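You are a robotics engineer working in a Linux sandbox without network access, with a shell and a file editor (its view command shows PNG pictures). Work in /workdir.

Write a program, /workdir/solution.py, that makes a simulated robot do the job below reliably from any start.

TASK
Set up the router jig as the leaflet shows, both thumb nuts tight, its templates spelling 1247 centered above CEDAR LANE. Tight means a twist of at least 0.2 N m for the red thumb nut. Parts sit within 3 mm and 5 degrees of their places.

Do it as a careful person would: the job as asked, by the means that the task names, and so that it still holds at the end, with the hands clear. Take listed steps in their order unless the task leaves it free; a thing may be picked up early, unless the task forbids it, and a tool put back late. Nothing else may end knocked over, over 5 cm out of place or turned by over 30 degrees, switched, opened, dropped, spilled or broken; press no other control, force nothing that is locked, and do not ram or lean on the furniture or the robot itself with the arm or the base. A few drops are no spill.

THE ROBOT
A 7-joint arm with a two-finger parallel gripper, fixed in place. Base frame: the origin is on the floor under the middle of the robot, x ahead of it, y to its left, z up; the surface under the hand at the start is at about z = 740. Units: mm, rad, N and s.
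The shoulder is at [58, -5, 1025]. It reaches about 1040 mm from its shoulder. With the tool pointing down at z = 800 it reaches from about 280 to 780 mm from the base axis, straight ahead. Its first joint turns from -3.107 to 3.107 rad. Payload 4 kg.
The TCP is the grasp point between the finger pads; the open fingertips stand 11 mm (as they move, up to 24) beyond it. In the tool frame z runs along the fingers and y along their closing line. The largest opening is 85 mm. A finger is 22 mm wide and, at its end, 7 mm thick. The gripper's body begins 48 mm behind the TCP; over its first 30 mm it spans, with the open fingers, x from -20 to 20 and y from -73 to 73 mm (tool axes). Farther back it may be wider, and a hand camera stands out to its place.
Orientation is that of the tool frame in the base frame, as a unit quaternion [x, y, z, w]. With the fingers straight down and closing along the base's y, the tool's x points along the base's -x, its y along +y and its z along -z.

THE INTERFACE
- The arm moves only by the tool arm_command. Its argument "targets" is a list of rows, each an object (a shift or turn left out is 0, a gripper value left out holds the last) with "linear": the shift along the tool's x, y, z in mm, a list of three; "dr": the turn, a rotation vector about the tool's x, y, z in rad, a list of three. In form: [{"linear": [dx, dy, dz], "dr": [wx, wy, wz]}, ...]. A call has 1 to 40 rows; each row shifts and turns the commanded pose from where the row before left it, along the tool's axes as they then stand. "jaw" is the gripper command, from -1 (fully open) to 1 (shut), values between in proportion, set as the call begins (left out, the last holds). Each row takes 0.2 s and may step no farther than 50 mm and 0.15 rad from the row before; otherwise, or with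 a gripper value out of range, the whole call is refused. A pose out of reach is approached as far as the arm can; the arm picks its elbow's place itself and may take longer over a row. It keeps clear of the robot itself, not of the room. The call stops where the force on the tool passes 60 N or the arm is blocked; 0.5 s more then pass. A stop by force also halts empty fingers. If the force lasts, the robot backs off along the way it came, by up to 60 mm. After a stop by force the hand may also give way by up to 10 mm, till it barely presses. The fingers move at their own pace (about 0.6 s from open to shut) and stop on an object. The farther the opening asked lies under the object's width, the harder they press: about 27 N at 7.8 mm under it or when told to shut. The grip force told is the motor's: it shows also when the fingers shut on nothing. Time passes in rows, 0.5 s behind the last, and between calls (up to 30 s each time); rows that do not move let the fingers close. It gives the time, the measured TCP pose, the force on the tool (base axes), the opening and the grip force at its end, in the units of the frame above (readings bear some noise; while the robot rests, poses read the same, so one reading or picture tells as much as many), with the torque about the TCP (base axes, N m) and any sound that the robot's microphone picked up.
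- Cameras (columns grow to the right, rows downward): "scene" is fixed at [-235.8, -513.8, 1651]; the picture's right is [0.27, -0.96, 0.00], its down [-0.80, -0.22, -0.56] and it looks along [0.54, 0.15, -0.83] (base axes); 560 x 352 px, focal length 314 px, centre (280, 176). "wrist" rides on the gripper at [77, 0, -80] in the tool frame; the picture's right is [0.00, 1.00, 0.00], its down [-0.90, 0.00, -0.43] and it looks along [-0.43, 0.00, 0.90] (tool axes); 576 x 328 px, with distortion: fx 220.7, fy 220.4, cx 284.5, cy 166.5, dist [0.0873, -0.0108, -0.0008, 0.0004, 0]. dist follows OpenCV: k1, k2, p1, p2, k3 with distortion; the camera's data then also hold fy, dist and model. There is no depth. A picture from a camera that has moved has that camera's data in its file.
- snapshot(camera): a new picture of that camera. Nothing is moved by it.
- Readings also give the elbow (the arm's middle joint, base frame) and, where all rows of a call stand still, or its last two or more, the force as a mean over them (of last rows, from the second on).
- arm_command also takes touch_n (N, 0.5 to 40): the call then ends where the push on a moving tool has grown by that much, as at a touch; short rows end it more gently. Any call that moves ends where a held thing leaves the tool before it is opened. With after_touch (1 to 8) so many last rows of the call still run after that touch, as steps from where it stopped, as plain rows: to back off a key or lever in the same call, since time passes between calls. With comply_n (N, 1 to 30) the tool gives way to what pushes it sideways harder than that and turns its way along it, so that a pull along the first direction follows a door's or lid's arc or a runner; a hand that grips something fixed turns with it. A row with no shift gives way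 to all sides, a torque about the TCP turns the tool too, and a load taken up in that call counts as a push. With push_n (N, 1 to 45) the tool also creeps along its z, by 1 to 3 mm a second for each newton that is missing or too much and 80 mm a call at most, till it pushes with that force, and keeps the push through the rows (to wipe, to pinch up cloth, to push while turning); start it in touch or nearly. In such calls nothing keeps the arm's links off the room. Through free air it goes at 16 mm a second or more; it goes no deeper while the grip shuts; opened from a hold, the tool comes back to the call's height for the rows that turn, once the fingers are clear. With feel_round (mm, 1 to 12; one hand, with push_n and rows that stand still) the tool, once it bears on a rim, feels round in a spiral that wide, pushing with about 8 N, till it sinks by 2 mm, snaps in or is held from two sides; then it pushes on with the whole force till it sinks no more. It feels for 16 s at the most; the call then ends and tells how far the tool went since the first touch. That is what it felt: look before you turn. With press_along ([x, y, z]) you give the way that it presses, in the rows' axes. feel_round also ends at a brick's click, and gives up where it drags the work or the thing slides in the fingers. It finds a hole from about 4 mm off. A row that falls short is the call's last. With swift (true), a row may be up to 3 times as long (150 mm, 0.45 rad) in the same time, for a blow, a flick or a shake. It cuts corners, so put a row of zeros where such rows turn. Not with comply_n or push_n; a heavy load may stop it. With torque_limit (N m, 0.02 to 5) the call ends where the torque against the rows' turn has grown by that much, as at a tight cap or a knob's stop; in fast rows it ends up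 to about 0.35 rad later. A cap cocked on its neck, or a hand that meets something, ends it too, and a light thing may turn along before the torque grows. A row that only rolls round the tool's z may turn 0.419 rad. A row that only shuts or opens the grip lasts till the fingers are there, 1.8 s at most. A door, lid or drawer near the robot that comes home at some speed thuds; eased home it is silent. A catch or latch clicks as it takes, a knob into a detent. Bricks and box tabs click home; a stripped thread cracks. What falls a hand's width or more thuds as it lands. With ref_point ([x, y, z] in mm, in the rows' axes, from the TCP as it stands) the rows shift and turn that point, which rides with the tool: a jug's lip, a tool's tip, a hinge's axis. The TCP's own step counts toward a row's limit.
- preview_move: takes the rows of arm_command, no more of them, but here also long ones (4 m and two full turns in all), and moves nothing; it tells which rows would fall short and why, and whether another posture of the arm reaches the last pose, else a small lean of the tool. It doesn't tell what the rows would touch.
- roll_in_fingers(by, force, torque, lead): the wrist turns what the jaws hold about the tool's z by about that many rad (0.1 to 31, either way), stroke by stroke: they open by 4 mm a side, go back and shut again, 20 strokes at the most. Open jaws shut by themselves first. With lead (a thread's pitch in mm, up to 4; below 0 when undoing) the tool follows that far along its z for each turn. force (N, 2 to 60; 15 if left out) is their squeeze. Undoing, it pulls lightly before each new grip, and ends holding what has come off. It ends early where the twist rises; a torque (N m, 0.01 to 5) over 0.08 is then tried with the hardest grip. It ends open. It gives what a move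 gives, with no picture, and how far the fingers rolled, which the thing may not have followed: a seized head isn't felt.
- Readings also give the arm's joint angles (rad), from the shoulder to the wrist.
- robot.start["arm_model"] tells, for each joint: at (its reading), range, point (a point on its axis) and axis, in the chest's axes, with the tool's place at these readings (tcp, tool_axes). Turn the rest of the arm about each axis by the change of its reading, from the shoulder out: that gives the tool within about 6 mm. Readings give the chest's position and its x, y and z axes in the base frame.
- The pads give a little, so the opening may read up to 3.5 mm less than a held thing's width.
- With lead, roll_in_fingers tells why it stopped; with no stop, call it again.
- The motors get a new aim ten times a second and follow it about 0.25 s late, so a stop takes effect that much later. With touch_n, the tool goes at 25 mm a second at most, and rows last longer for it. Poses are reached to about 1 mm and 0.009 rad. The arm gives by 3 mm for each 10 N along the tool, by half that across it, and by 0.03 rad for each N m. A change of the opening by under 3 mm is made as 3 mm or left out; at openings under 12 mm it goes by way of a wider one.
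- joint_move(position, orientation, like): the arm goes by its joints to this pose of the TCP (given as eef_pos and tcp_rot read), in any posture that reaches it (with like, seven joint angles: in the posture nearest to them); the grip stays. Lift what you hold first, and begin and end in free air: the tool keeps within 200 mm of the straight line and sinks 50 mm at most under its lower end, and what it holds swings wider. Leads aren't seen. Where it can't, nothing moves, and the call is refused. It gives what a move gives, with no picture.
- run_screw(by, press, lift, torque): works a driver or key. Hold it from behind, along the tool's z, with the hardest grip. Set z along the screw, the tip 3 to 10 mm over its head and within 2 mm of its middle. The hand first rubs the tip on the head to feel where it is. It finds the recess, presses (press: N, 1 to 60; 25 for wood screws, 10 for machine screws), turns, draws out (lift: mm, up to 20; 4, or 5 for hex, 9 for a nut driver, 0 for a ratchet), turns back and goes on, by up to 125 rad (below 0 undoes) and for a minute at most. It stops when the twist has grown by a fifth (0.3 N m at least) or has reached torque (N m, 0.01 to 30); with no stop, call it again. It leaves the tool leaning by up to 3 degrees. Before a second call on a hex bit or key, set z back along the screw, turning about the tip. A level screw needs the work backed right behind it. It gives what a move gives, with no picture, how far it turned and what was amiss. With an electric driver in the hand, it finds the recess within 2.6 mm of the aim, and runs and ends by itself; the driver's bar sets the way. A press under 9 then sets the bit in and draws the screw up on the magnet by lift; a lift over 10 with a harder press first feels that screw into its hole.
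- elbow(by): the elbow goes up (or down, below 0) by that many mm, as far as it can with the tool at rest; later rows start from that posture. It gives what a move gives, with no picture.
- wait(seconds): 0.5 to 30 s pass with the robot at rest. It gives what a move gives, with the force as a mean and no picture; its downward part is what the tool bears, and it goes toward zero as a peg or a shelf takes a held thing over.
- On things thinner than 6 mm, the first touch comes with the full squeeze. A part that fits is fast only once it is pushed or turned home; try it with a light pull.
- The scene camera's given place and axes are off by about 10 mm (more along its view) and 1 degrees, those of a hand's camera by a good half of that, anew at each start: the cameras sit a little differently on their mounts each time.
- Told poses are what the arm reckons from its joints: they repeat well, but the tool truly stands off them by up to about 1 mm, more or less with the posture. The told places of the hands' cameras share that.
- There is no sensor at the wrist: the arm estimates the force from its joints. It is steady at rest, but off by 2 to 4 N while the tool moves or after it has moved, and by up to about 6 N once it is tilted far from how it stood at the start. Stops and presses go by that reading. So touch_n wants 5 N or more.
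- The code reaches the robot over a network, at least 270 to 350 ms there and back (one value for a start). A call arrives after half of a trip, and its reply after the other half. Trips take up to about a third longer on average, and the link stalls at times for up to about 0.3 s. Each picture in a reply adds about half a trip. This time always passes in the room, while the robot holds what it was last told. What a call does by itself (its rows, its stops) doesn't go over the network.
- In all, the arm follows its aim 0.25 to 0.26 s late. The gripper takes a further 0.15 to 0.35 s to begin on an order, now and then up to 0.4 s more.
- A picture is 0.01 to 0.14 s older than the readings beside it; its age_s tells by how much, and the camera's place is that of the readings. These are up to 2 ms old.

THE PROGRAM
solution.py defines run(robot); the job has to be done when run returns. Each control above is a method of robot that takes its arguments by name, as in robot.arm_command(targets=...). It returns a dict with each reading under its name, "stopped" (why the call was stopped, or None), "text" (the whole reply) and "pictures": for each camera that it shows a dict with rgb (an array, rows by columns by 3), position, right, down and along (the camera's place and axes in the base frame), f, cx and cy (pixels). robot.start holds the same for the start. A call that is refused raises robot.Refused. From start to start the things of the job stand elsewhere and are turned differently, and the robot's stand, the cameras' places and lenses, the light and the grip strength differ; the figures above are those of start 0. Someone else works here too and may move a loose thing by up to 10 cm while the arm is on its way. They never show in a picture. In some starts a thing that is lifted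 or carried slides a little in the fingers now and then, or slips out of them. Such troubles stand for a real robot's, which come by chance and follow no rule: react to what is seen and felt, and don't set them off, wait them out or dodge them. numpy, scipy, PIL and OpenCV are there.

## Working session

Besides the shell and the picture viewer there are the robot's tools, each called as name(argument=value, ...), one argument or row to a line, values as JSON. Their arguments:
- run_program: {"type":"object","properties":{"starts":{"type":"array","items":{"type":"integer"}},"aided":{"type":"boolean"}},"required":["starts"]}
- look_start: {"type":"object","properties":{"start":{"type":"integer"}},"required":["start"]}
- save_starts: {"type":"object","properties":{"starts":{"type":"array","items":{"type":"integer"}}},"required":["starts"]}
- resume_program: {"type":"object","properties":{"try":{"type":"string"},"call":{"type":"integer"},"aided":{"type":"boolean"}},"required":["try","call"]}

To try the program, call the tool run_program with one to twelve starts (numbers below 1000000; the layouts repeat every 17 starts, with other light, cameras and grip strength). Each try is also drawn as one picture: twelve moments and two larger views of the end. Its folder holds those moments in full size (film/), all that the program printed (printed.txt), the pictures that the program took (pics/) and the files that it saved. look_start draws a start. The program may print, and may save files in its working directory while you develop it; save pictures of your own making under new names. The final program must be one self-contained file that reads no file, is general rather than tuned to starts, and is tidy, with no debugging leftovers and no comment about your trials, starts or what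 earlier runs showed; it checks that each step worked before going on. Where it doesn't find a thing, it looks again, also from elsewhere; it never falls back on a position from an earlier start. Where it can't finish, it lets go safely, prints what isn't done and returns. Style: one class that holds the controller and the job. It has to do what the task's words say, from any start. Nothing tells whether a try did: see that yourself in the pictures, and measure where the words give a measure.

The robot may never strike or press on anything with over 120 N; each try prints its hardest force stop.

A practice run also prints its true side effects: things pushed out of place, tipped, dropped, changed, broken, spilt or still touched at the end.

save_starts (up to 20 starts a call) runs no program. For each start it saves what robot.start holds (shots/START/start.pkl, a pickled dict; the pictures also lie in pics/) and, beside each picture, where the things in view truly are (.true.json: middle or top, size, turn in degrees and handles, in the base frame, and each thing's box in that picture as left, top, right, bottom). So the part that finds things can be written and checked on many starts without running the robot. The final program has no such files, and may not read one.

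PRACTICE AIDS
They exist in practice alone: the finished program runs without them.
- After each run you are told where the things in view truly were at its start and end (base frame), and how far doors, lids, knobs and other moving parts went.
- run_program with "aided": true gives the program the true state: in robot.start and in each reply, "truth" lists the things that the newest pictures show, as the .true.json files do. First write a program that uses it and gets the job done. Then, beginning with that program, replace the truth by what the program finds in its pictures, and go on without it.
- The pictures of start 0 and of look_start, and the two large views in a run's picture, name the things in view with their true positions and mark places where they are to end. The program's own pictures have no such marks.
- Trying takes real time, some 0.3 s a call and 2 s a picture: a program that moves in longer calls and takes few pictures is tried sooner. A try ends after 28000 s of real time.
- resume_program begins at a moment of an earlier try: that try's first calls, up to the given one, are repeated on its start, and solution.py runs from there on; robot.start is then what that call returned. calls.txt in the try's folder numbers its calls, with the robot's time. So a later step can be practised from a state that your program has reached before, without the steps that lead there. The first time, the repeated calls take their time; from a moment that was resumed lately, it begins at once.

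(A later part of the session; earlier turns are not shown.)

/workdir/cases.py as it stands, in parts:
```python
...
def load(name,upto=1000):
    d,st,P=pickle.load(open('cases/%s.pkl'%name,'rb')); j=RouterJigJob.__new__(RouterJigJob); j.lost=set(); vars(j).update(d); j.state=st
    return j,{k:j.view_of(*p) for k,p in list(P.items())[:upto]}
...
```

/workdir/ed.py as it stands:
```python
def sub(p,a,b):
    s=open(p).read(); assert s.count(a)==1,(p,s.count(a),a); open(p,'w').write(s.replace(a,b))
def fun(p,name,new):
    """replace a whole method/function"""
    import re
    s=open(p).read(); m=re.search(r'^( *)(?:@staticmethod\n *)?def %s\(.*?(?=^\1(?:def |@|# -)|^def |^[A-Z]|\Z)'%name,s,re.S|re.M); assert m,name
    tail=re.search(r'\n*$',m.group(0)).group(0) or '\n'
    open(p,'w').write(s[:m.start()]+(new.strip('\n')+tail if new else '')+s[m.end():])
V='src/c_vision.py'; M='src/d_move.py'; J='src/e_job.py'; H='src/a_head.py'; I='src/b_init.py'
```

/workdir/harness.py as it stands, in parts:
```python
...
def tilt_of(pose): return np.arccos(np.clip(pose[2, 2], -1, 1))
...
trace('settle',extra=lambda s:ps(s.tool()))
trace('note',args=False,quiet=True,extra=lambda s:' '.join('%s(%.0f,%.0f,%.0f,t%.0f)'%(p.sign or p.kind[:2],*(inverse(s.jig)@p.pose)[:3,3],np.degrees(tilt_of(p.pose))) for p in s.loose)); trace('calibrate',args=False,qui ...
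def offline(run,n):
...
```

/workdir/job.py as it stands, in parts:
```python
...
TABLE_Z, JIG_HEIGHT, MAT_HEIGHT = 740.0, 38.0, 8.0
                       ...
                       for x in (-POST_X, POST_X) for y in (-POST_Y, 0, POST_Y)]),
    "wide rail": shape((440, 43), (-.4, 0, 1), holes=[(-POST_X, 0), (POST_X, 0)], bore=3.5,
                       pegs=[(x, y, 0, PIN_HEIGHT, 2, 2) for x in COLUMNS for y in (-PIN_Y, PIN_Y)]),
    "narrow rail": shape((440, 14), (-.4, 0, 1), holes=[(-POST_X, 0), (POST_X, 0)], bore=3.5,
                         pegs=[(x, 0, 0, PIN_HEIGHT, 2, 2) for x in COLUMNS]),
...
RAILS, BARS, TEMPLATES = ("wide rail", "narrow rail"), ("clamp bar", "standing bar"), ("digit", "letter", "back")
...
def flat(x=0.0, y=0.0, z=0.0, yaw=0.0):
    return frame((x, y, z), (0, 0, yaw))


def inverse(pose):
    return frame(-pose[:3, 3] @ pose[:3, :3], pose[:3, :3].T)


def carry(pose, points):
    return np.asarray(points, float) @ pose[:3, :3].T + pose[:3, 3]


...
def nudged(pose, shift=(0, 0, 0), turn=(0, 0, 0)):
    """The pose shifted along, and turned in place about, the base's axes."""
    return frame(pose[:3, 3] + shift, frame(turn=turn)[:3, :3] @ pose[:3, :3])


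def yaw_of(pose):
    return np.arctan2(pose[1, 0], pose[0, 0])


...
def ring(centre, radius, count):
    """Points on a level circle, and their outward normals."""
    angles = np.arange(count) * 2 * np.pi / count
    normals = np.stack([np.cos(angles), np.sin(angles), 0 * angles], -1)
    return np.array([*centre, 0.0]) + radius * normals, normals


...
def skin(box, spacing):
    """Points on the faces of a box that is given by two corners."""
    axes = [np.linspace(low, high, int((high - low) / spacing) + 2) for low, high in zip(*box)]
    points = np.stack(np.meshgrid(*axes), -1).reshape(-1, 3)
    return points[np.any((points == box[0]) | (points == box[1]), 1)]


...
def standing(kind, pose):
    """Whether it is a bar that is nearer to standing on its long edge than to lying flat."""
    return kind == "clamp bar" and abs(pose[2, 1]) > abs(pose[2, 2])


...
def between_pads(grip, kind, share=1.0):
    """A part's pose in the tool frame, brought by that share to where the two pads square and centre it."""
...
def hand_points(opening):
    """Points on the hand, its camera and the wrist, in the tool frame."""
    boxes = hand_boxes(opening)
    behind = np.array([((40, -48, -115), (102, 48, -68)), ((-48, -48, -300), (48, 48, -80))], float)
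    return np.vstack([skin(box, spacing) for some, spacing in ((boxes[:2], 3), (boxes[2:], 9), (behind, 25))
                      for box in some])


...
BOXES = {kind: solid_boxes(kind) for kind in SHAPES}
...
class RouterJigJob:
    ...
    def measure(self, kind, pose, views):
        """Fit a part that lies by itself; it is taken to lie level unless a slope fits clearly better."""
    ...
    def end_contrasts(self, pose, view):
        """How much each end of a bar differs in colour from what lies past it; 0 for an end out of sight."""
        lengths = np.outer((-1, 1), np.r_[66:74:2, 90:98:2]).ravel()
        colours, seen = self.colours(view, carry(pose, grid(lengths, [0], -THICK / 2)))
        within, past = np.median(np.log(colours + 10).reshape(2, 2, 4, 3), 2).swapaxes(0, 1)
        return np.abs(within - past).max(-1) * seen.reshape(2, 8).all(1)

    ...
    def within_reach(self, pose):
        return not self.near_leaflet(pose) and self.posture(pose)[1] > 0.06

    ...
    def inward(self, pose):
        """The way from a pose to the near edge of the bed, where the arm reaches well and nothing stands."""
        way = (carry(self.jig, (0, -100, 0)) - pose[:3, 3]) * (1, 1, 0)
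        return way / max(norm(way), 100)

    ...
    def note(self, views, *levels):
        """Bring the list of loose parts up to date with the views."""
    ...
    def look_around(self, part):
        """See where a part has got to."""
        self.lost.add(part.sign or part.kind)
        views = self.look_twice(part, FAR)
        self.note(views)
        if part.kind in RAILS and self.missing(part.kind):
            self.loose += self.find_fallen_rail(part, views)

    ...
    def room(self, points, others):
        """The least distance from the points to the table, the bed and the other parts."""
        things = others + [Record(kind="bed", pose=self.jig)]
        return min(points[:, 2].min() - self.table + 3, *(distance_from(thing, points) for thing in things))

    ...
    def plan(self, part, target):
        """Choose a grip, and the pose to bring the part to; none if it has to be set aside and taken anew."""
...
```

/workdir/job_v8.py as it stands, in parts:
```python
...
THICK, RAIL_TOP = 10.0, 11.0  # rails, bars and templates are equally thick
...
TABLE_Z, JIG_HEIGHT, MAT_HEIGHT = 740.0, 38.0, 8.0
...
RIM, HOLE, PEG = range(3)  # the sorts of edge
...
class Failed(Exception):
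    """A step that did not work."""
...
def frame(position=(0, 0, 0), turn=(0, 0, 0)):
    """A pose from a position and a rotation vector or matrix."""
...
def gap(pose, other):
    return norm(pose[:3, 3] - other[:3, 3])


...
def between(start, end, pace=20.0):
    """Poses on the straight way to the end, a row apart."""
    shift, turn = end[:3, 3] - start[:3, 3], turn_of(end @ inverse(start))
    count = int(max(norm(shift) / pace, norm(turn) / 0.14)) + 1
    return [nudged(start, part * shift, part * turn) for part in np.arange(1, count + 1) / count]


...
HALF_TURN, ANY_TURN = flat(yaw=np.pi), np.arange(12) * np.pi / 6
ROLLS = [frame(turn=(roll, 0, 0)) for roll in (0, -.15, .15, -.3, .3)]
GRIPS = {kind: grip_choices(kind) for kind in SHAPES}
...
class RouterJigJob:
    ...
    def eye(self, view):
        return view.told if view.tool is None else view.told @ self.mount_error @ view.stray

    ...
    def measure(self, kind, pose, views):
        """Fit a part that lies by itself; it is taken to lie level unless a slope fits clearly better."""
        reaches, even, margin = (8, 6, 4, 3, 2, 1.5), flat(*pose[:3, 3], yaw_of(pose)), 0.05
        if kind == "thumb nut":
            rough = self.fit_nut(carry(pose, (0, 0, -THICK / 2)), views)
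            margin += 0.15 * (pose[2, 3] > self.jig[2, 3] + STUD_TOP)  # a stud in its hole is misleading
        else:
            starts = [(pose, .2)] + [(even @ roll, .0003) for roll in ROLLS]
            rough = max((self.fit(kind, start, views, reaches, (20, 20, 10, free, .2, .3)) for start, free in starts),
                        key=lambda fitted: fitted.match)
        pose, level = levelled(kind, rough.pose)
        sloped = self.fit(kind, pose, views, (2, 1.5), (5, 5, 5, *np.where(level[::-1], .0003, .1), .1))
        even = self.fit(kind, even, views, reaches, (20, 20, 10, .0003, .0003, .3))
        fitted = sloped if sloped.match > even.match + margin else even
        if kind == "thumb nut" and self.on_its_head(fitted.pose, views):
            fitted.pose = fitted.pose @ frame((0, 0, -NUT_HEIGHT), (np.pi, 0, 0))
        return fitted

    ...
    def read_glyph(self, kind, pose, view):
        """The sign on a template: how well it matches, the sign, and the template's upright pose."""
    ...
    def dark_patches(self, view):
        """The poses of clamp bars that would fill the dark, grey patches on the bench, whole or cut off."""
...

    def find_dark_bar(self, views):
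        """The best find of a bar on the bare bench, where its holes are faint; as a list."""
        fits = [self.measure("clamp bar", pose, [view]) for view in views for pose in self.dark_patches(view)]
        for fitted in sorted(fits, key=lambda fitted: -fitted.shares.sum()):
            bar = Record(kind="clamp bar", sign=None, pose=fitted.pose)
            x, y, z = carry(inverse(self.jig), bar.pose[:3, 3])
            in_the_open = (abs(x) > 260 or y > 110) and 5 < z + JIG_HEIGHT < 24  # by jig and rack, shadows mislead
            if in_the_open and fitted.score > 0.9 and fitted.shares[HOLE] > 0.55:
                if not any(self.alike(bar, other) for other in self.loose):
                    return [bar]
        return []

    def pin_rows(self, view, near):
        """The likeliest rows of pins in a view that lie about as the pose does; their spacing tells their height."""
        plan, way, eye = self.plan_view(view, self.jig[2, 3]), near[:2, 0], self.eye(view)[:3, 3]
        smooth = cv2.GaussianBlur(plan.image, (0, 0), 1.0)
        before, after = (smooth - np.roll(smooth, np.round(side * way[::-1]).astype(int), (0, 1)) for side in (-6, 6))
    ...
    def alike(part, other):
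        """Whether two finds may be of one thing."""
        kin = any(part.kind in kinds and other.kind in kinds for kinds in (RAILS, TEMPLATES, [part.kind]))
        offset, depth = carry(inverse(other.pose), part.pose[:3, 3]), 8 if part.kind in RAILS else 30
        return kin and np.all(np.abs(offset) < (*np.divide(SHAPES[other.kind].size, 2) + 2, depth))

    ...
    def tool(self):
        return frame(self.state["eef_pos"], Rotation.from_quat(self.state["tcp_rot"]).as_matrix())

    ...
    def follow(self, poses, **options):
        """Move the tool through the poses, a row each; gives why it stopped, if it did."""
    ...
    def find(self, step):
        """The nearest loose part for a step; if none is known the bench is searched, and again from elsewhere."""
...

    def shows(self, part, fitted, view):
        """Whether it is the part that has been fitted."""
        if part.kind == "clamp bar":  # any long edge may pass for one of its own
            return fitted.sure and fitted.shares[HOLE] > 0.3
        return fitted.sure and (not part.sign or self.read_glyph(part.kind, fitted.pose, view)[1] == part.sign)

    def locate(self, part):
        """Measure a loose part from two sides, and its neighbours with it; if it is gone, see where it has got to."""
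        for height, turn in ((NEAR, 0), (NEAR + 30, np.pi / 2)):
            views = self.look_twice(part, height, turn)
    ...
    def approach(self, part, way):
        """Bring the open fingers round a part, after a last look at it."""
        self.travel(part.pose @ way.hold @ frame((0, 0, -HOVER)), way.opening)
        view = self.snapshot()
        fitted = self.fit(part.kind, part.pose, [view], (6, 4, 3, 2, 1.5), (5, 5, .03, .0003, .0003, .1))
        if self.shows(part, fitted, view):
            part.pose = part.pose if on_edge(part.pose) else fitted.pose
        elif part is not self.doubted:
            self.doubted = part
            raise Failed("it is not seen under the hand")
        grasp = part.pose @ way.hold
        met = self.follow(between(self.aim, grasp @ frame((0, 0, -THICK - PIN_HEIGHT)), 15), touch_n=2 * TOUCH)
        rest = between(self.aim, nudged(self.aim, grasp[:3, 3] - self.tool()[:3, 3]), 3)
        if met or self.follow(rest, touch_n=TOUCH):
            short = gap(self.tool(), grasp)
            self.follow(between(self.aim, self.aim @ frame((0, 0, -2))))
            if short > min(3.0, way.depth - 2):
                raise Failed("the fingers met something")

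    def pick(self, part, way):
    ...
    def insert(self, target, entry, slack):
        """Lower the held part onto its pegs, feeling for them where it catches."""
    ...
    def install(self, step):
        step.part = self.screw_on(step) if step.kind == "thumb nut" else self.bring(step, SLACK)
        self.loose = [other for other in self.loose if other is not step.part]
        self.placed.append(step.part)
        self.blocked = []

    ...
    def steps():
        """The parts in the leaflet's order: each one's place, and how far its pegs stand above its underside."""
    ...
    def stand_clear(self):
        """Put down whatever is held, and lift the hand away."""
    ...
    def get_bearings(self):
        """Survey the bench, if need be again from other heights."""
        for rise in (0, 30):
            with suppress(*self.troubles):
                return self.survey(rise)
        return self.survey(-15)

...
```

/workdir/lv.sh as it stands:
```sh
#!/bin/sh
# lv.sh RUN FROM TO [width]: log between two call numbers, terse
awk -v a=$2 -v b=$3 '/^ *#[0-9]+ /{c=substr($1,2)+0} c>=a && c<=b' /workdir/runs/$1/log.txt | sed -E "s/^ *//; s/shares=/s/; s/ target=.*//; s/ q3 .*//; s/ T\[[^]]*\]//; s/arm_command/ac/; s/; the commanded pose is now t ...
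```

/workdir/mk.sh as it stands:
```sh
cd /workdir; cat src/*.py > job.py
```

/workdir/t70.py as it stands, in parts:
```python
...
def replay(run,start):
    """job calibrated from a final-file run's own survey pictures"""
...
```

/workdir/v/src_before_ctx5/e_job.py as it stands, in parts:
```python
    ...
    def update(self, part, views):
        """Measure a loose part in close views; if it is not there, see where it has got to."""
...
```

```bash
cd /workdir; sh lv.sh 035_start441 148 200 170 | head -70
```

```text
< locate   (-205.05 0.72 21.41 yaw 89.74 pitch -0.00 roll -0.05)
#149 371s joint_move  -> [731.2, 43.0, 918.3] F[1.1, -0.7, -0.7] w85.2
#151 379s joint_move  -> [643.1, 44.1, 918.6] F[1.1, 0.3, 0.0] w85.2
#153 382s ac[4]  -> [557.8, -41.0, 919.1] F[0.5, 2.9, -1.0] w85.2
#155 386s ac[4]  -> [473.2, -126.2, 919.2] F[1.5, 1.9, 0.4] w85.2
#157 388s ac[4]  -> [388.8, -210.2, 918.8] F[1.8, 1.1, 1.2] w85.2
#159 391s ac[4]  -> [303.6, -295.4, 919.0] F[1.5, 1.1, -0.9] w85.2
#161 394s ac[4]  -> [219.3, -380.4, 919.4] F[1.2, 0.8, -1.0] w85.2
#163 397s ac[4]  -> [134.7, -465.8, 918.8] F[1.5, 1.5, -0.3] w85.2
#165 406s joint_move  -> [135.7, -547.3, 918.5] F[0.6, 2.7, -1.5] w85.2
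#167 410s ac[6]  -> [262.6, -674.4, 918.1] F[0.8, 2.0, 0.0] w85.2
< find  <clamp bar (371.24 -673.95 754.52 y44.88 t19.86)> 
#169 414s ac[4]  -> [361.6, -659.3, 839.7] F[-0.3, 1.5, -0.7] w85.2
#171 416s ac[3]  -> [442.6, -621.4, 838.6] F[-0.4, -2.2, -0.9] w85.2
< locate   (224.04 73.59 -53.40 yaw -152.54 pitch 0.05 roll 0.03)
< plan  <hold=(11.41 6.22 19.34 y172.30 t148.24) opening=34 depth=3.04 cost=20.56> 
#173 424s ac[1]  -> [442.6, -621.0, 850.1] F[0.2, -0.4, -0.9] w85.2
#174 427s ac[7] {jaw: 0.2} -> [395.0, -655.1, 809.2] F[-0.3, 0.9, 1.4] w34.4
< fit clamp bar <(370.79 -673.61 754.56 y45.18 t19.31) score=0.95 s[0.95 0.96 0.  ]> 
#176 429s ac[2] {touch_n: 12.0} -> [385.8, -660.9, 790.2] F[0.6, 1.0, 1.8] w34.4
#177 431s ac[6] {touch_n: 6.0} -> [379.1, -666.3, 774.4] F[0.3, 0.3, 0.9] w34.4
#178 432s ac[1] {jaw: 1.0} -> [379.4, -666.3, 774.5] F[0.5, 0.3, 0.9] w25.2
#179 434s ac[4]  -> [378.9, -666.1, 789.2] F[0.1, 1.2, -1.4] w25.2
> recover []
> draw_in []
#180 437s ac[9]  -> [379.4, -626.6, 790.1] F[-0.6, -0.2, -0.1] w25.2
#181 439s ac[8] {touch_n: 6.0} -> [379.9, -627.2, 781.6] F[-0.6, 0.5, 2.0] w25.2
TEXT stopped in row 7: TOUCH
#182 440s ac[1] {jaw: 0.27} -> [379.4, -626.4, 781.4] F[-0.3, 1.0, 2.0] w31.6
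#183 442s ac[4]  -> [388.3, -620.5, 819.7] F[-0.3, 0.1, -0.9] w31.6
< release  <clamp bar (370.80 -633.91 761.68 y44.99 t5.03)> 
< find  <clamp bar (370.80 -633.91 761.68 y44.99 t5.03)> 
#184 443s ac[2]  -> [387.8, -620.2, 852.8] F[1.1, 0.9, -1.4] w31.6
#185 445s ac[5] {jaw: -1.0} -> [441.8, -578.7, 837.4] F[-0.1, 0.7, 0.3] w85.2
#187 447s ac[3]  -> [362.1, -618.9, 838.0] F[0.1, 1.6, 0.7] w85.2
< locate   (314.11 76.78 -20.30 yaw 178.78 pitch 0.04 roll -15.35)
< plan  <hold=(0.00 1.06 16.14 y180.00 t177.14) opening=32 depth=7.04 cost=2.33
#189 451s ac[1]  -> [361.2, -618.5, 850.6] F[0.2, -0.4, -2.1] w85.2
#190 452s ac[5] {jaw: 0.25} -> [369.3, -631.4, 814.3] F[-0.6, 1.0, -0.1] w32.4
< fit clamp bar <(371.67 -634.80 758.21 y43.83 t0.00) score=0.92 s[0.92 0.92 0.  ]> 
#192 455s ac[2] {touch_n: 12.0} -> [369.9, -632.5, 790.8] F[0.2, -0.1, 0.8] w32.4
#193 457s ac[6] {touch_n: 6.0} -> [371.5, -634.4, 774.7] F[2.1, 1.2, 1.3] w32.4
#194 458s ac[1] {jaw: 1.0} -> [371.5, -634.5, 775.2] F[1.7, 1.6, 1.2] w24.0
#195 460s ac[4]  -> [371.4, -634.2, 790.3] F[-1.0, 1.3, -1.2] w24.0
#196 462s ac[4]  -> [371.5, -634.6, 852.4] F[0.6, 1.7, -1.7] w24.0
#197 467s joint_move  -> [394.6, -503.1, 852.2] F[-0.2, -0.2, -2.2] w24.0
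#198 468s ac[1]  -> [394.6, -503.2, 843.4] F[-0.2, -0.7, 0.0] w24.0
< fit clamp bar <(394.43 -502.88 826.13 y134.88 t0.16) score=0.98 s[0.98 0.76 0.  ]> 
< fit clamp bar <(394.18 -502.62 825.62 y134.85 t0.11) score=0.82 s[0.82 0.81 0.  ]> 
< check_grip   grip (-0.81 0.37 -16.98 yaw 179.93 pitch -0.34 roll 0.00) in jig (204.80 -0.67 48.77 yaw -90.12 pitch -0.02 roll -0.08)
#200 471s ac[5]  -> [395.0, -504.2, 841.9] F[1.3, 1.8, -0.6] w24.0
```

```bash
cd /workdir; cat > t75.py <<'E'
from t70 import *
j,V=replay('051',458)
j.loose=[]; j.placed=[Record(kind='wide rail',sign=None,pose=j.jig@flat(0,0,11))]+[Record(kind='narrow rail',sign=None,pose=j.jig@flat(0,y,11)) for y in(60,-60)]
for n in (225,227): j.note([V[n]])
f=j.measure('clamp bar',j.jig@flat(345,105,-22),[V[229],V[233]]); j.note([V[229],V[233]],f.pose[2,3])
print(' '.join('%s(%.0f,%.0f,%.0f,t%.0f)'%(p.sign or p.kind[:2],*(inverse(j.jig)@p.pose)[:3,3],np.degrees(tilt_of(p.pose))) for p in j.loose))
j.loose=[p for p in j.loose if p.kind!='clamp bar']
part=Record(kind='clamp bar',sign=None,pose=f.pose); j.aim=V[233].tool
w=j.plan(part,j.jig@flat(205,0,21,np.pi/2)); tool=part.pose@w.hold; grip=between_pads(inverse(tool)@part.pose,part.kind); j.aim=nudged(tool,(0,0,15))
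pose=j.aim@grip; others=j.loose+j.placed; top=carry(pose, skin(BOXES[part.kind][0] * (1, 1, 0), 6)) - (0, 0, 15)
for s in ring((0,0),40,12)[0]:
    print((s@j.jig[:3,:3]).round(), 'room %.1f in %.1f reach %d up %.1f'%(min(6,min(j.room(top+k*s,others) for k in(.5,1))),0.1*s@j.inward(pose),j.within_reach(nudged(j.aim,s)),-0.5*s@part.pose[:3,2]))
E
python t75.py
```

```text
cl(341,104,-25,t20) A(357,-92,-21,t0) 7(435,-80,-21,t0) D(320,3,-20,t0) 2(298,-90,-20,t0) th(404,12,-19,t0) C(358,-170,-16,t0) E(436,-152,-20,t0) R(295,-172,-21,t0)
[-28.  28.   0.] room 6.0 in 1.0 reach 0 up -4.7
[-39.  10.  -0.] room 6.0 in 2.8 reach 0 up -1.7
[-39. -10.  -0.] room -2.2 in 3.9 reach 0 up 1.7
[-28. -28.  -0.] room 6.0 in 3.9 reach 1 up 4.7
[-10. -39.  -0.] room 6.0 in 2.9 reach 1 up 6.5
[ 10. -39.  -0.] room 6.0 in 1.1 reach 1 up 6.5
[ 28. -28.  -0.] room 6.0 in -1.0 reach 1 up 4.7
[ 39. -10.   0.] room 6.0 in -2.8 reach 1 up 1.7
[39. 10.  0.] room 6.0 in -3.9 reach 0 up -1.7
[28. 28.  0.] room 6.0 in -3.9 reach 0 up -4.7
[10. 39.  0.] room 6.0 in -2.9 reach 0 up -6.5
[-10.  39.   0.] room 6.0 in -1.1 reach 0 up -6.5
```

```bash
cd /workdir; cat > e2.py <<'E'
from ed import *
fun(V,'find_dark_bar','''
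    def find_dark_bar(self, views):
        """The best find of a bar that stands on its edge, or whose holes are faint on the bare bench; as a list."""
        fits = [(self.measure("clamp bar", patch @ lie, [view]), view)
                for view in views for patch in self.dark_patches(view) for lie in (np.eye(4), ON_ITS_EDGE)]
        for fitted, view in sorted(fits, key=lambda find: -find[0].shares.sum()):
            bar = Record(kind="clamp bar", sign=None, pose=fitted.pose)
            x, y, z = carry(inverse(self.jig), bar.pose[:3, 3])
            if standing(bar.kind, bar.pose):
                likely = 8 < z + JIG_HEIGHT < 65 and self.end_contrasts(bar.pose, view).min() > 0.4
            else:  # by jig and rack, shadows mislead
                likely = 5 < z + JIG_HEIGHT < 24 and (abs(x) > 260 or y > 110) and fitted.shares[HOLE] > 0.55
            if likely and fitted.score > 0.9 and not any(self.alike(bar, other) for other in self.loose + self.placed):
                return [bar]
        return []
''')
sub(V,'''                        key=lambda fitted: fitted.match)
        pose, level''','''                        key=lambda fitted: fitted.match - 0.15 * standing(kind, fitted.pose))
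        pose, level''')
sub(H,'''ROLLS = [''','''ON_ITS_EDGE = frame((0, -THICK / 2, 4), (np.pi / 2, 0, 0))  # from a bar that lies to one that stands in its place
ROLLS = [''')
fun(J,'shows','''
    def shows(self, part, fitted, view):
        """Whether it is the part that has been fitted."""
        if part.kind == "clamp bar":  # any long edge may pass for one of its own
            shaped = fitted.score > 0.7 if standing(part.kind, fitted.pose) else fitted.shares[HOLE] > 0.3
            ended = self.end_contrasts(fitted.pose, view).max() > 0.2
            return fitted.shares[HOLE] > 0.75 or fitted.sure and shaped and ended
        return fitted.sure and (not part.sign or self.read_glyph(part.kind, fitted.pose, view)[1] == part.sign)
''')
sub(J,'''            short = gap(self.tool(), grasp)
            self.follow(between(self.aim, self.aim @ frame((0, 0, -2))))
            if short > min(3.0, way.depth - 2):
                raise Failed("the fingers met something")
''','''            short, depth = gap(self.tool(), grasp), way.depth - (self.tool() - grasp)[2, 3]
            self.follow(between(self.aim, self.aim @ frame((0, 0, -2))))
            if short > min(3.0, way.depth - 2):
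                if depth < 0.5 or part.pose[2, 3] > self.table + THICK + 3:
                    raise Failed("the fingers met something")
                way.depth, way.aside, way.target = depth, True, None  # a finger stands on the mat beside the part
''')
E
python e2.py; sh mk.sh
cat > again.py <<'E'
"""dev: take over in the middle of a final-file run"""
from harness import *
def again(robot,start,done,upto,cls=Dev):
    now=robot.start; robot.start=pickle.load(open('/workdir/shots/%d/start.pkl'%start,'rb'))
    j=cls(robot); j.state=now; j.aim=j.tool()
    j.get_bearings(); steps=j.steps()
    for s in steps[:done]:
        s.part=Record(kind=s.kind,sign=s.sign,pose=j.jig@s.place); j.loose=[p for p in j.loose if not j.alike(p,s.part)]; j.placed.append(s.part)
    try:
        for s in steps[done:upto]: j.install(s); print('ok',s.name)
    except j.troubles as e: print('STOP',e)
    j.stand_clear()
E
cat > solution.py <<'E'
import sys; sys.path.insert(0,'/workdir')
from again import *
def run(robot):
    if robot.start['eef_pos'][1]>0: again(robot,460,3,5)
    else: again(robot,458,4,5)
E
sed -n '166,174p' runs/051_start460/calls.txt; sed -n '246,252p' runs/051_start458/calls.txt
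```

```text
166 440.7 s arm_command
167 443.8 s arm_command
168 444.4 s snapshot
169 446.0 s arm_command
170 447.5 s arm_command
171 449.4 s arm_command
172 451.5 s arm_command
173 451.8 s snapshot
174 453.4 s arm_command
246 577.8 s snapshot
247 579.5 s arm_command
248 579.9 s snapshot
249 582.8 s arm_command
250 587.9 s joint_move
251 589.8 s arm_command
252 590.2 s snapshot
```

save_starts(
  starts=[458,460],
)

```text
shots/458: start.pkl, pics/000_scene.true.json, pics/000_wrist.true.json
shots/460: start.pkl, pics/000_scene.true.json, pics/000_wrist.true.json
```

resume_program(
  try="051_start460",
  call=172,
)

```text
start 460: the program ran to its end; ended at 626 s after 62 calls; force stops 0; side effects: none; picture: runs/053_start460/film.png
truly, at the start (base frame, mm): router jig bed middle [483.0, 78.0, 775.0], turned -90.0 degrees; narrow pin rail middle [258.0, 82.0, 764.0], turned -90.0 degrees; wide pin rail middle [309.0, 83.0, 764.0], turned -90.0 degrees; narrow pin rail middle [360.0, 83.0, 764.0], turned -90.0 degrees; clamp bar middle [554.0, 541.0, 752.0], turned -177.0 degrees; clamp bar middle [546.0, -288.0, 753.0], turned 178.0 degrees; number one template middle [390.0, 433.0, 753.0], turned -90.0 degrees; number two template middle [406.0, -222.0, 753.0], turned 97.0 degrees; number four template middle [308.0, 373.0, 753.0], turned -90.0 degrees; number seven template middle [504.0, -293.0, 753.0], turned -4.0 degrees; letter c template middle [299.0, -243.0, 753.0], turned -158.0 degrees; letter e template middle [289.0, 537.0, 751.0], turned -66.0 degrees; letter d template middle [475.0, -225.0, 753.0], turned -92.0 degrees; letter a template middle [473.0, 373.0, 753.0], turned -90.0 degrees; letter r template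 middle [381.0, -347.0, 753.0], turned -57.0 degrees; letter l template middle [308.0, 433.0, 753.0], turned -90.0 degrees
truly, at the end (base frame, mm): router jig bed middle [483.0, 78.0, 775.0], turned -90.0 degrees; narrow pin rail middle [424.0, 79.0, 787.0], turned -90.0 degrees; wide pin rail middle [483.0, 79.0, 787.0], turned -90.0 degrees; narrow pin rail middle [543.0, 78.0, 787.0], turned -90.0 degrees; clamp bar middle [590.0, 549.0, 745.0], turned -150.0 degrees; clamp bar middle [484.0, 283.0, 794.0], turned -90.0 degrees; number one template middle [390.0, 433.0, 753.0], turned -90.0 degrees; number two template middle [406.0, -222.0, 753.0], turned 97.0 degrees; number four template middle [308.0, 373.0, 753.0], turned -90.0 degrees; number seven template middle [506.0, -293.0, 753.0], turned -3.0 degrees; letter c template middle [299.0, -243.0, 753.0], turned -158.0 degrees; letter e template middle [289.0, 537.0, 751.0], turned -66.0 degrees; letter d template middle [475.0, -225.0, 753.0], turned -92.0 degrees; letter a template middle [473.0, 373.0, 753.0], turned -90.0 degrees; letter r template middle [381.0, -347.0, 753.0], turned -57.0 degrees; letter l template middle [308.0, 433.0, 753.0], turned -90.0 degrees
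The clamp bar takes another try, as there is no room to put it down.
The clamp bar takes another try, as there is no room to put it down.
The clamp bar takes another try, as there is no room to put it down.
The clamp bar takes another try, as there is no room to put it down.
The clamp bar takes another try, as there is no room to put it down.
The clamp bar takes another try, as there is no room to put it down.
The clamp bar takes another try, as there is no room to put it down.
The clamp bar takes another try, as there is no room to put it down.
The clamp bar takes another try, as there is no room to put it down.
The clamp bar takes another try, as there is no room to put it down.
The clamp bar takes another try, as there is no room to put it down.
The clamp bar takes another try, as there is no room to put it down.
The clamp bar takes another try, as there is no room to put it down.
The clamp bar takes another try, as there is no room to put it down.
The clamp bar takes another try, as there is no room to put it down.
The clamp bar takes another try, as there is no room to put it down.
The clamp bar takes another try, as there is no room to put it down.
The clamp bar takes another try, as there is no room to put it down.
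The clamp bar takes another try, as there is no room to put it down.
STOP there is no room to put it down
```

resume_program(
  try="051_start458",
  call=248,
)

```text
start 458: the program crashed; ended at 950 s after 128 calls; force stops 0; side effects: none; picture: runs/054_start458/film.png
truly, at the start (base frame, mm): router jig bed middle [538.0, -357.0, 775.0], turned -135.0 degrees; narrow pin rail middle [372.0, -191.0, 764.0], turned -135.0 degrees; wide pin rail middle [408.0, -227.0, 764.0], turned -135.0 degrees; narrow pin rail middle [510.0, -217.0, 762.0], turned -136.0 degrees; clamp bar middle [834.0, -151.0, 753.0], turned 135.0 degrees; clamp bar middle [369.0, -671.0, 749.0], turned 135.0 degrees; number one template middle [723.0, -40.0, 753.0], turned -135.0 degrees; number two template middle [264.0, -504.0, 753.0], turned -137.0 degrees; number four template middle [597.0, -44.0, 753.0], turned 46.0 degrees; number seven template middle [175.0, -609.0, 753.0], turned -138.0 degrees; letter c template middle [164.0, -486.0, 753.0], turned -137.0 degrees; letter e template middle [744.0, 89.0, 750.0], turned -148.0 degrees; letter d template middle [314.0, -586.0, 753.0], turned -64.0 degrees; letter a template middle [740.0, -142.0, 753.0], turned -135.0 degrees; letter r template middle [207.0, -445.0, 753.0], turned -137.0 degrees; letter l template middle [650.0, 69.0, 753.0], turned -117.0 degrees
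truly, at the end (base frame, mm): router jig bed middle [538.0, -357.0, 775.0], turned -135.0 degrees; narrow pin rail middle [495.0, -315.0, 787.0], turned -135.0 degrees; wide pin rail middle [538.0, -358.0, 787.0], turned -135.0 degrees; narrow pin rail middle [581.0, -399.0, 787.0], turned -135.0 degrees; clamp bar middle [684.0, -212.0, 794.0], turned 45.0 degrees; clamp bar middle [395.0, -660.0, 745.0], turned 132.0 degrees; number one template middle [723.0, -40.0, 753.0], turned -135.0 degrees; number two template middle [264.0, -504.0, 753.0], turned -137.0 degrees; number four template middle [597.0, -44.0, 753.0], turned 46.0 degrees; number seven template middle [175.0, -609.0, 753.0], turned -138.0 degrees; letter c template middle [164.0, -486.0, 753.0], turned -137.0 degrees; letter e template middle [744.0, 89.0, 750.0], turned -148.0 degrees; letter d template middle [314.0, -586.0, 753.0], turned -64.0 degrees; letter r template middle [207.0, -445.0, 753.0], turned -137.0 degrees; letter l template middle [650.0, 69.0, 753.0], turned -117.0 degrees; letter a template middle [220.0, -545.0, 753.0], turned -137.0 degrees
Traceback (most recent call last):
  File "solution.py", line 5, in run
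    else: again(robot,458,4,5)
          ~~~~~^^^^^^^^^^^^^^^
  File "/workdir/again.py", line 6, in again
    j.get_bearings(); steps=j.steps()
    ~~~~~~~~~~~~~~^^
  File "/workdir/job.py", line 1642, in get_bearings
    return self.survey(-15)
           ~~~~~~~~~~~^^^^^
  File "/workdir/harness.py", line 72, in f
    try: r=getattr(RouterJigJob,name)(s,*a,**k)
           ~~~~~~~~~~~~~~~~~~~~~~~~~~^^^^^^^^^^
  File "/workdir/job.py", line 1253, in survey
    raise Failed("the bed is not where it seemed to be")
job.Failed: the bed is not where it seemed to be
```

```bash
cd /workdir; cat > again.py <<'E'
"""dev: take over in the middle of a final-file run"""
from harness import *
def again(robot,start,done,upto,cls=Dev):
    now=robot.start; robot.start=pickle.load(open('/workdir/shots/%d/start.pkl'%start,'rb'))
    j=cls(robot); j.state=now; j.aim=j.tool()
    vars(j).update(pickle.load(open('/workdir/v/s%d.pkl'%start,'rb'))); steps=j.steps()
    for s in steps[:done]:
        s.part=Record(kind=s.kind,sign=s.sign,pose=j.jig@s.place); j.placed.append(s.part)
    try:
        j.look_around(j.gone)
        for s in steps[done:upto]: j.install(s); print('ok',s.name)
    except j.troubles as e: print('STOP',e)
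    j.stand_clear()
if __name__=='__main__':
    from t70 import replay as rp,load
    for start,side in ((458,1),(460,-1)):
        j,V=rp('051',start); k=load(start%17); bars=sorted([p for p in k.loose if p.kind=='clamp bar'],key=lambda p:(inverse(k.jig)@p.pose)[0,3])
        gone=bars[side>0]; taken=[p for p in k.loose if p.kind in RAILS]+[bars[0]]
        pickle.dump(dict(mount_error=j.mount_error,table=j.table,jig=j.jig,balance=j.balance,calibrated=True,gone=gone,
          loose=[p for p in k.loose if all(p is not q for q in taken+[gone])],vacated=[flat(*p.pose[:3,3],yaw_of(p.pose)) for p in taken]),open('v/s%d.pkl'%start,'wb'))
E
python again.py; sh lv.sh 053_start460 40 62 170 | head -30
```

```text
#40 565s joint_move  -> [479.5, -71.7, 838.5] F[-0.9, -1.6, -0.9] w85.2
> refine_mount 
< refine_mount   mount [-3.46  3.65 -2.18] [ 0.25  0.4  -0.48] table 741.17
< fit bed <(482.87 78.62 778.12 y-89.96 t0.01) score=0.70 s[0.82 0.   0.29]> 
#42 575s ac[1]  -> [479.7, -71.2, 847.2] F[-1.5, -1.1, -1.5] w85.2
#43 583s joint_move  -> [336.4, 502.0, 920.5] F[1.7, -1.4, 1.0] w85.2
< find  <clamp bar (571.93 540.66 758.37 y116.73 t92.19)> 
#45 589s joint_move  -> [549.4, 498.3, 838.8] F[0.4, -0.8, 0.9] w85.2
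#47 591s ac[1]  -> [549.2, 498.5, 841.8] F[-0.1, -1.1, 0.8] w85.2
#48 597s joint_move  -> [569.6, 488.1, 841.6] F[0.8, -1.2, 0.0] w85.2
#49 598s ac[1]  -> [569.4, 487.9, 838.0] F[0.5, -1.5, 0.1] w85.2
< locate   (-462.06 88.69 -18.66 yaw -153.46 pitch 5.24 roll 92.28)
< plan  <hold=(-0.00 23.64 -8.58 y-180.00 t78.54) opening=20.00 depth=8.50 cost=15.36> 
#51 601s ac[1]  -> [569.2, 487.7, 850.9] F[0.1, -1.5, 0.1] w85.2
#52 607s joint_move  -> [556.3, 539.6, 853.9] F[1.3, -0.9, 0.2] w85.2
#53 608s ac[2] {jaw: 0.53} -> [556.4, 539.5, 822.4] F[0.5, -1.9, 0.3] w19.6
< fit standing bar <(566.75 539.78 771.68 y116.71 t5.70) score=0.96 s[0.96 0.   0.  ]> 
< fit clamp bar <(571.29 540.81 759.55 y116.71 t92.28) score=0.96 s[0.96 0.   0.  ]> 
#55 611s ac[2] {touch_n: 12.0} -> [559.8, 539.3, 799.2] F[0.1, -1.7, -0.2] w19.6
#56 613s ac[6] {touch_n: 6.0} -> [563.4, 539.3, 784.1] F[0.0, -0.3, -0.1] w19.6
#57 614s ac[1] {jaw: 1.0} -> [563.3, 539.4, 784.4] F[0.2, -0.1, 0.4] w10.0
#58 616s ac[4]  -> [563.2, 539.3, 799.0] F[0.4, -0.3, -0.9] w10.0
> recover []
> set_aside []
FAILED in set_aside : there is no room to put it down
FAILED in recover : there is no room to put it down
> recover []
> set_aside []
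FAILED in set_aside : there is no room to put it down
FAILED in recover : there is no room to put it down
```

resume_program(
  try="051_start460",
  call=172,
)

```text
start 460: the program ran to its end; ended at 775 s after 112 calls; force stops 0; side effects: none; picture: runs/055_start460/film.png
truly, at the start (base frame, mm): router jig bed middle [483.0, 78.0, 775.0], turned -90.0 degrees; narrow pin rail middle [258.0, 82.0, 764.0], turned -90.0 degrees; wide pin rail middle [309.0, 83.0, 764.0], turned -90.0 degrees; narrow pin rail middle [360.0, 83.0, 764.0], turned -90.0 degrees; clamp bar middle [554.0, 541.0, 752.0], turned -177.0 degrees; clamp bar middle [546.0, -288.0, 753.0], turned 178.0 degrees; number one template middle [390.0, 433.0, 753.0], turned -90.0 degrees; number two template middle [406.0, -222.0, 753.0], turned 97.0 degrees; number four template middle [308.0, 373.0, 753.0], turned -90.0 degrees; number seven template middle [504.0, -293.0, 753.0], turned -4.0 degrees; letter c template middle [299.0, -243.0, 753.0], turned -158.0 degrees; letter e template middle [289.0, 537.0, 751.0], turned -66.0 degrees; letter d template middle [475.0, -225.0, 753.0], turned -92.0 degrees; letter a template middle [473.0, 373.0, 753.0], turned -90.0 degrees; letter r template middle [381.0, -347.0, 753.0], turned -57.0 degrees; letter l template middle [308.0, 433.0, 753.0], turned -90.0 degrees
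truly, at the end (base frame, mm): router jig bed middle [483.0, 78.0, 775.0], turned -90.0 degrees; narrow pin rail middle [424.0, 79.0, 787.0], turned -90.0 degrees; wide pin rail middle [483.0, 79.0, 787.0], turned -90.0 degrees; narrow pin rail middle [543.0, 78.0, 787.0], turned -90.0 degrees; clamp bar middle [484.0, -127.0, 794.0], turned -90.0 degrees; clamp bar middle [484.0, 283.0, 794.0], turned -90.0 degrees; number two template middle [406.0, -222.0, 753.0], turned 97.0 degrees; number seven template middle [506.0, -293.0, 753.0], turned -3.0 degrees; letter c template middle [299.0, -243.0, 753.0], turned -158.0 degrees; letter d template middle [475.0, -225.0, 753.0], turned -92.0 degrees; letter a template middle [473.0, 373.0, 753.0], turned -90.0 degrees; letter r template middle [381.0, -347.0, 753.0], turned -57.0 degrees; letter a template middle [390.0, -282.0, 753.0], turned -92.0 degrees; letter e template middle [264.0, -351.0, 753.0], turned 163.0 degrees; red thumb nut middle [451.0, -350.0, 755.0], turned -124.0 degrees; second template board middle [418.0, -283.0, 744.0], turned -92.0 degrees
The clamp bar takes another try, as it is no longer where it was.
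ok clamp bar
The clamp bar takes another try, as it is not seen under the hand.
The clamp bar takes another try, as it is no longer where it was.
ok clamp bar
```

resume_program(
  try="051_start458",
  call=248,
)

```text
start 458: the program ran to its end; ended at 839 s after 115 calls; force stops 0; side effects: none; picture: runs/056_start458/film.png
truly, at the start (base frame, mm): router jig bed middle [538.0, -357.0, 775.0], turned -135.0 degrees; narrow pin rail middle [372.0, -191.0, 764.0], turned -135.0 degrees; wide pin rail middle [408.0, -227.0, 764.0], turned -135.0 degrees; narrow pin rail middle [510.0, -217.0, 762.0], turned -136.0 degrees; clamp bar middle [834.0, -151.0, 753.0], turned 135.0 degrees; clamp bar middle [369.0, -671.0, 749.0], turned 135.0 degrees; number one template middle [723.0, -40.0, 753.0], turned -135.0 degrees; number two template middle [264.0, -504.0, 753.0], turned -137.0 degrees; number four template middle [597.0, -44.0, 753.0], turned 46.0 degrees; number seven template middle [175.0, -609.0, 753.0], turned -138.0 degrees; letter c template middle [164.0, -486.0, 753.0], turned -137.0 degrees; letter e template middle [744.0, 89.0, 750.0], turned -148.0 degrees; letter d template middle [314.0, -586.0, 753.0], turned -64.0 degrees; letter a template middle [740.0, -142.0, 753.0], turned -135.0 degrees; letter r template middle [207.0, -445.0, 753.0], turned -137.0 degrees; letter l template middle [650.0, 69.0, 753.0], turned -117.0 degrees
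truly, at the end (base frame, mm): router jig bed middle [538.0, -357.0, 775.0], turned -135.0 degrees; narrow pin rail middle [495.0, -315.0, 787.0], turned -135.0 degrees; wide pin rail middle [538.0, -358.0, 787.0], turned -135.0 degrees; narrow pin rail middle [581.0, -399.0, 787.0], turned -135.0 degrees; clamp bar middle [684.0, -212.0, 794.0], turned 45.0 degrees; clamp bar middle [393.0, -502.0, 794.0], turned 45.0 degrees; number one template middle [723.0, -40.0, 753.0], turned -135.0 degrees; number two template middle [264.0, -504.0, 753.0], turned -137.0 degrees; number four template middle [597.0, -44.0, 753.0], turned 46.0 degrees; number seven template middle [175.0, -609.0, 753.0], turned -138.0 degrees; letter c template middle [164.0, -486.0, 753.0], turned -137.0 degrees; letter e template middle [744.0, 89.0, 750.0], turned -148.0 degrees; letter d template middle [314.0, -586.0, 753.0], turned -64.0 degrees; letter a template middle [740.0, -142.0, 753.0], turned -135.0 degrees; letter r template middle [207.0, -445.0, 753.0], turned -137.0 degrees; letter l template middle [650.0, 69.0, 753.0], turned -117.0 degrees
The clamp bar takes another try, as the fingers met something.
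The clamp bar takes another try, as the fingers met something.
The clamp bar takes another try, as the fingers met something.
The clamp bar takes another try, as the fingers met something.
ok clamp bar
```

```bash
cd /workdir; sh lv.sh 056_start458 0 116 190 | grep -E "locate|plan|touch_n|TOUCH|fit|jaw: 1|FAILED|draw_in|release" | head -50; echo; sh lv.sh 055_start460 0 45 170 | grep -E "locate|plan|touch_n|TOUCH|fit|jaw: 1|FAILED|draw_in|release|set_aside"
```

```text
< locate   (315.37 113.04 -28.81 yaw 176.72 pitch -0.00 roll -10.43)
< plan  <hold=(0.00 -2.12 16.15 y0.00 t174.27) opening=33 depth=6.34 cost=4.05
< fit clamp bar <(394.64 -660.17 750.23 y41.57 t10.43) score=0.77 s[0.77 0.92 0.  ]> 
#13 603s ac[2] {touch_n: 12.0} -> [393.0, -658.3, 783.1] F[-1.6, 1.1, -0.7] w33.1
#14 605s ac[6] {touch_n: 6.0} -> [393.4, -659.4, 772.8] F[0.6, 2.3, 0.8] w33.1
TEXT stopped in row 6: TOUCH
< locate   (315.44 112.88 -29.11 yaw 176.73 pitch 0.00 roll -9.57)
< plan  <hold=(4.73 -2.29 17.86 y1.16 t167.21) opening=33 depth=6.38 cost=10.61
< fit clamp bar <(393.78 -660.50 749.92 y41.67 t9.57) score=0.87 s[0.87 0.85 0.  ]> 
#30 634s ac[2] {touch_n: 12.0} -> [398.1, -653.9, 784.3] F[-1.5, 0.1, 0.6] w33.6
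#31 637s ac[6] {touch_n: 6.0} -> [397.9, -655.8, 774.1] F[-1.3, 1.0, 0.1] w33.6
TEXT stopped in row 6: TOUCH
< locate   (315.45 112.74 -28.82 yaw 176.68 pitch -0.01 roll -10.31)
< plan  <hold=(0.00 0.00 17.10 y0.00 t180.00) opening=32 depth=6.70 cost=14.02
< fit clamp bar <(394.84 -660.29 750.32 y41.59 t10.31) score=0.88 s[0.88 0.83 0.  ]> 
#47 666s ac[2] {touch_n: 12.0} -> [390.2, -656.0, 784.4] F[-1.2, 1.2, -0.1] w31.9
#48 668s ac[6] {touch_n: 6.0} -> [392.8, -657.1, 774.7] F[-0.6, 1.1, 0.5] w31.9
TEXT stopped in row 6: TOUCH
< locate   (315.53 112.90 -28.85 yaw 176.73 pitch -0.00 roll -9.59)
< plan  <hold=(-32.16 1.27 20.40 y1.05 t159.75) opening=32 depth=5.19 cost=14.10
< fit clamp bar <(394.95 -660.05 750.24 y41.49 t9.59) score=0.74 s[0.74 0.92 0.  ]> 
#64 698s ac[2] {touch_n: 12.0} -> [361.6, -679.1, 785.8] F[-2.3, 1.1, 0.8] w31.6
#65 701s ac[6] {touch_n: 6.0} -> [365.9, -679.4, 777.7] F[-1.2, 0.1, 1.0] w31.6
TEXT stopped in row 6: TOUCH
< locate   (315.36 112.94 -28.82 yaw 176.68 pitch 0.00 roll -10.03)
< plan  <hold=(4.73 0.00 18.78 y-0.00 t168.54) opening=32 depth=6.79 cost=20.49
< fit clamp bar <(394.43 -660.61 750.28 y41.62 t10.03) score=0.82 s[0.82 0.96 0.  ]> 
#81 750s ac[2] {touch_n: 12.0} -> [396.0, -650.6, 784.5] F[-0.1, 0.0, -0.4] w32.5
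#82 752s ac[6] {touch_n: 6.0} -> [397.0, -655.5, 770.6] F[0.6, -1.1, 1.3] w32.5
#83 753s ac[1] {jaw: 1.0} -> [395.4, -654.9, 770.6] F[-0.4, 0.6, 2.5] w24.4
< fit clamp bar <(393.71 -501.86 827.67 y-45.33 t1.45) score=0.86 s[0.86 0.81 0.  ]> 
< fit clamp bar <(393.02 -501.09 826.66 y-45.23 t0.34) score=0.83 s[0.83 0.88 0.  ]> 
#91 771s ac[12] {touch_n: 6.0} -> [396.8, -506.2, 829.1] F[-1.6, 0.6, -0.5] w24.4
TEXT stopped in row 11: TOUCH
< fit clamp bar <(393.54 -502.88 808.20 y-45.28 t1.49) score=0.83 s[0.83 0.75 0.  ]> 
#93 773s ac[4] {touch_n: 6.0} -> [396.6, -506.1, 828.1] F[-0.6, 0.4, -1.4] w24.4
TEXT stopped in row 4: TOUCH
< fit clamp bar <(393.26 -502.68 807.77 y-45.29 t0.34) score=0.82 s[0.82 0.66 0.  ]> 
< release  <clamp bar (392.73 -501.82 801.47 y-46.55 t0.95)> 
< fit bed <(538.32 -356.97 778.67 y-135.05 t0.06) score=0.74 s[0.74 0.   0.32]> 
< fit bed <(507.45 -387.50 781.55 y-135.06 t0.32) score=0.54 s[0.54 0.   0.17]> 
< fit bed <(538.61 -357.05 779.51 y-134.96 t0.05) score=0.69 s[0.8 0.  0.3]> 
< locate   (204.93 -0.09 20.37 yaw 89.98 pitch -0.00 roll -0.00)

< locate   (-204.99 0.85 21.43 yaw 89.92 pitch -0.00 roll -0.03)
< locate   (-457.51 80.16 -19.81 yaw -153.44 pitch 5.12 roll -88.06)
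< plan  <hold=(-7.09 -22.59 -1.64 y-16.87 t100.94) opening=20.00 depth=8.50 cost=15.29> 
< fit standing bar <(566.87 540.00 770.74 y116.63 t5.44) score=0.94 s[0.94 0.   0.  ]> 
< fit clamp bar <(562.51 536.65 758.96 y116.63 t88.07) score=0.94 s[0.94 0.   0.  ]> 
#38 549s ac[2] {touch_n: 12.0} -> [566.5, 528.6, 798.1] F[2.2, -0.9, 1.0] w20.0
#39 551s ac[6] {touch_n: 6.0} -> [566.7, 532.5, 781.9] F[0.7, -0.4, 1.4] w20.0
#40 553s ac[1] {jaw: 1.0} -> [567.0, 532.4, 782.6] F[0.6, -0.3, 2.2] w10.0
> set_aside []
#45 567s ac[15] {touch_n: 6.0} -> [315.7, 75.3, 777.7] F[0.9, -0.6, 2.6] w10.0
TEXT stopped in row 15: TOUCH
```

```bash
cd /workdir; cat > e3.py <<'E'
from ed import *
sub(J,'''            short, depth = gap(self.tool(), grasp), way.depth - (self.tool() - grasp)[2, 3]
            self.follow(between(self.aim, self.aim @ frame((0, 0, -2))))
            if short > min(3.0, way.depth - 2):
                if depth < 0.5 or part.pose[2, 3] > self.table + THICK + 3:
                    raise Failed("the fingers met something")
                way.depth, way.aside, way.target = depth, True, None  # a finger stands on the mat beside the part
''','''            short, tips = gap(self.tool(), grasp), carry(self.tool(), hand_points(way.opening))[:, 2].min()
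            if short > 3 and max(tips - MAT_HEIGHT, part.pose[2, 3] - THICK) < self.table + 1.5:
                way.depth, way.aside, way.target = THICK - MAT_HEIGHT, True, None  # a finger is on the mat beside it
                return
            self.follow(between(self.aim, self.aim @ frame((0, 0, -2))))
            if short > min(3.0, way.depth - 2):
                raise Failed("the fingers met something")
''')
E
python e3.py; sh mk.sh; sh lv.sh 055_start460 40 66 150 | grep -v "^#.*joint_move"
```

```text
#40 553s ac[1] {jaw: 1.0} -> [567.0, 532.4, 782.6] F[0.6, -0.3, 2.2] w10.0
#41 554s ac[4]  -> [567.1, 531.9, 797.9] F[0.7, -1.1, 1.5] w10.0
> recover []
> set_aside []
#42 557s ac[7]  -> [566.4, 532.4, 907.1] F[0.9, -1.4, 0.3] w10.0
#44 563s ac[6]  -> [316.3, 75.5, 807.0] F[1.2, -0.8, 2.5] w10.0
#45 567s ac[15] {touch_n: 6.0} -> [315.7, 75.3, 777.7] F[0.9, -0.6, 2.6] w10.0
TEXT stopped in row 15: TOUCH
#46 568s ac[1] {jaw: 0.6} -> [315.8, 75.4, 777.7] F[1.0, -0.4, 2.1] w17.6
#47 570s ac[4]  -> [328.5, 68.8, 812.8] F[0.9, 0.3, 1.4] w17.6
< release  <clamp bar (297.45 82.66 763.80 y90.29 t49.92)> 
< set_aside  <clamp bar (297.45 82.66 763.80 y90.29 t49.92)> 
< find  <clamp bar (297.45 82.66 763.80 y90.29 t49.92)> 
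#48 572s ac[3]  -> [328.5, 68.9, 859.8] F[1.6, -1.5, -0.1] w17.6
#49 574s ac[8] {jaw: -1.0} -> [316.5, -1.1, 838.9] F[1.9, -1.4, 0.8] w85.2
#51 576s ac[1]  -> [316.4, -1.1, 846.8] F[2.1, -1.6, 1.1] w85.2
#53 592s ac[1]  -> [278.6, 166.2, 838.9] F[-0.1, -3.0, 0.4] w85.2
< locate   (-4.00 -180.49 -21.12 yaw -178.94 pitch 0.04 roll -13.94)
< plan  <hold=(11.41 -0.00 20.21 y180.00 t151.35) opening=32 depth=6.09 cost=6.96
#55 598s ac[3]  -> [279.0, 166.5, 855.6] F[1.1, -2.2, 0.8] w85.2
#57 603s ac[7] {jaw: 0.25} -> [288.7, 112.4, 811.7] F[0.2, -2.8, -0.2] w31.6
< fit clamp bar <(301.56 82.34 757.26 y90.62 t13.93) score=0.38 s[0.38 0.44 0.  ]> 
#59 606s ac[8]  -> [356.6, 88.6, 882.9] F[0.4, -1.5, -1.1] w31.6
#61 618s ac[1] {jaw: -1.0} -> [454.8, -86.6, 861.7] F[0.4, -1.4, 0.7] w85.2
< find  <clamp bar (302.41 82.46 757.47 y91.12 t13.93)> 
#66 646s ac[1]  -> [320.8, -1.0, 838.4] F[1.4, -1.8, 0.5] w85.2
```

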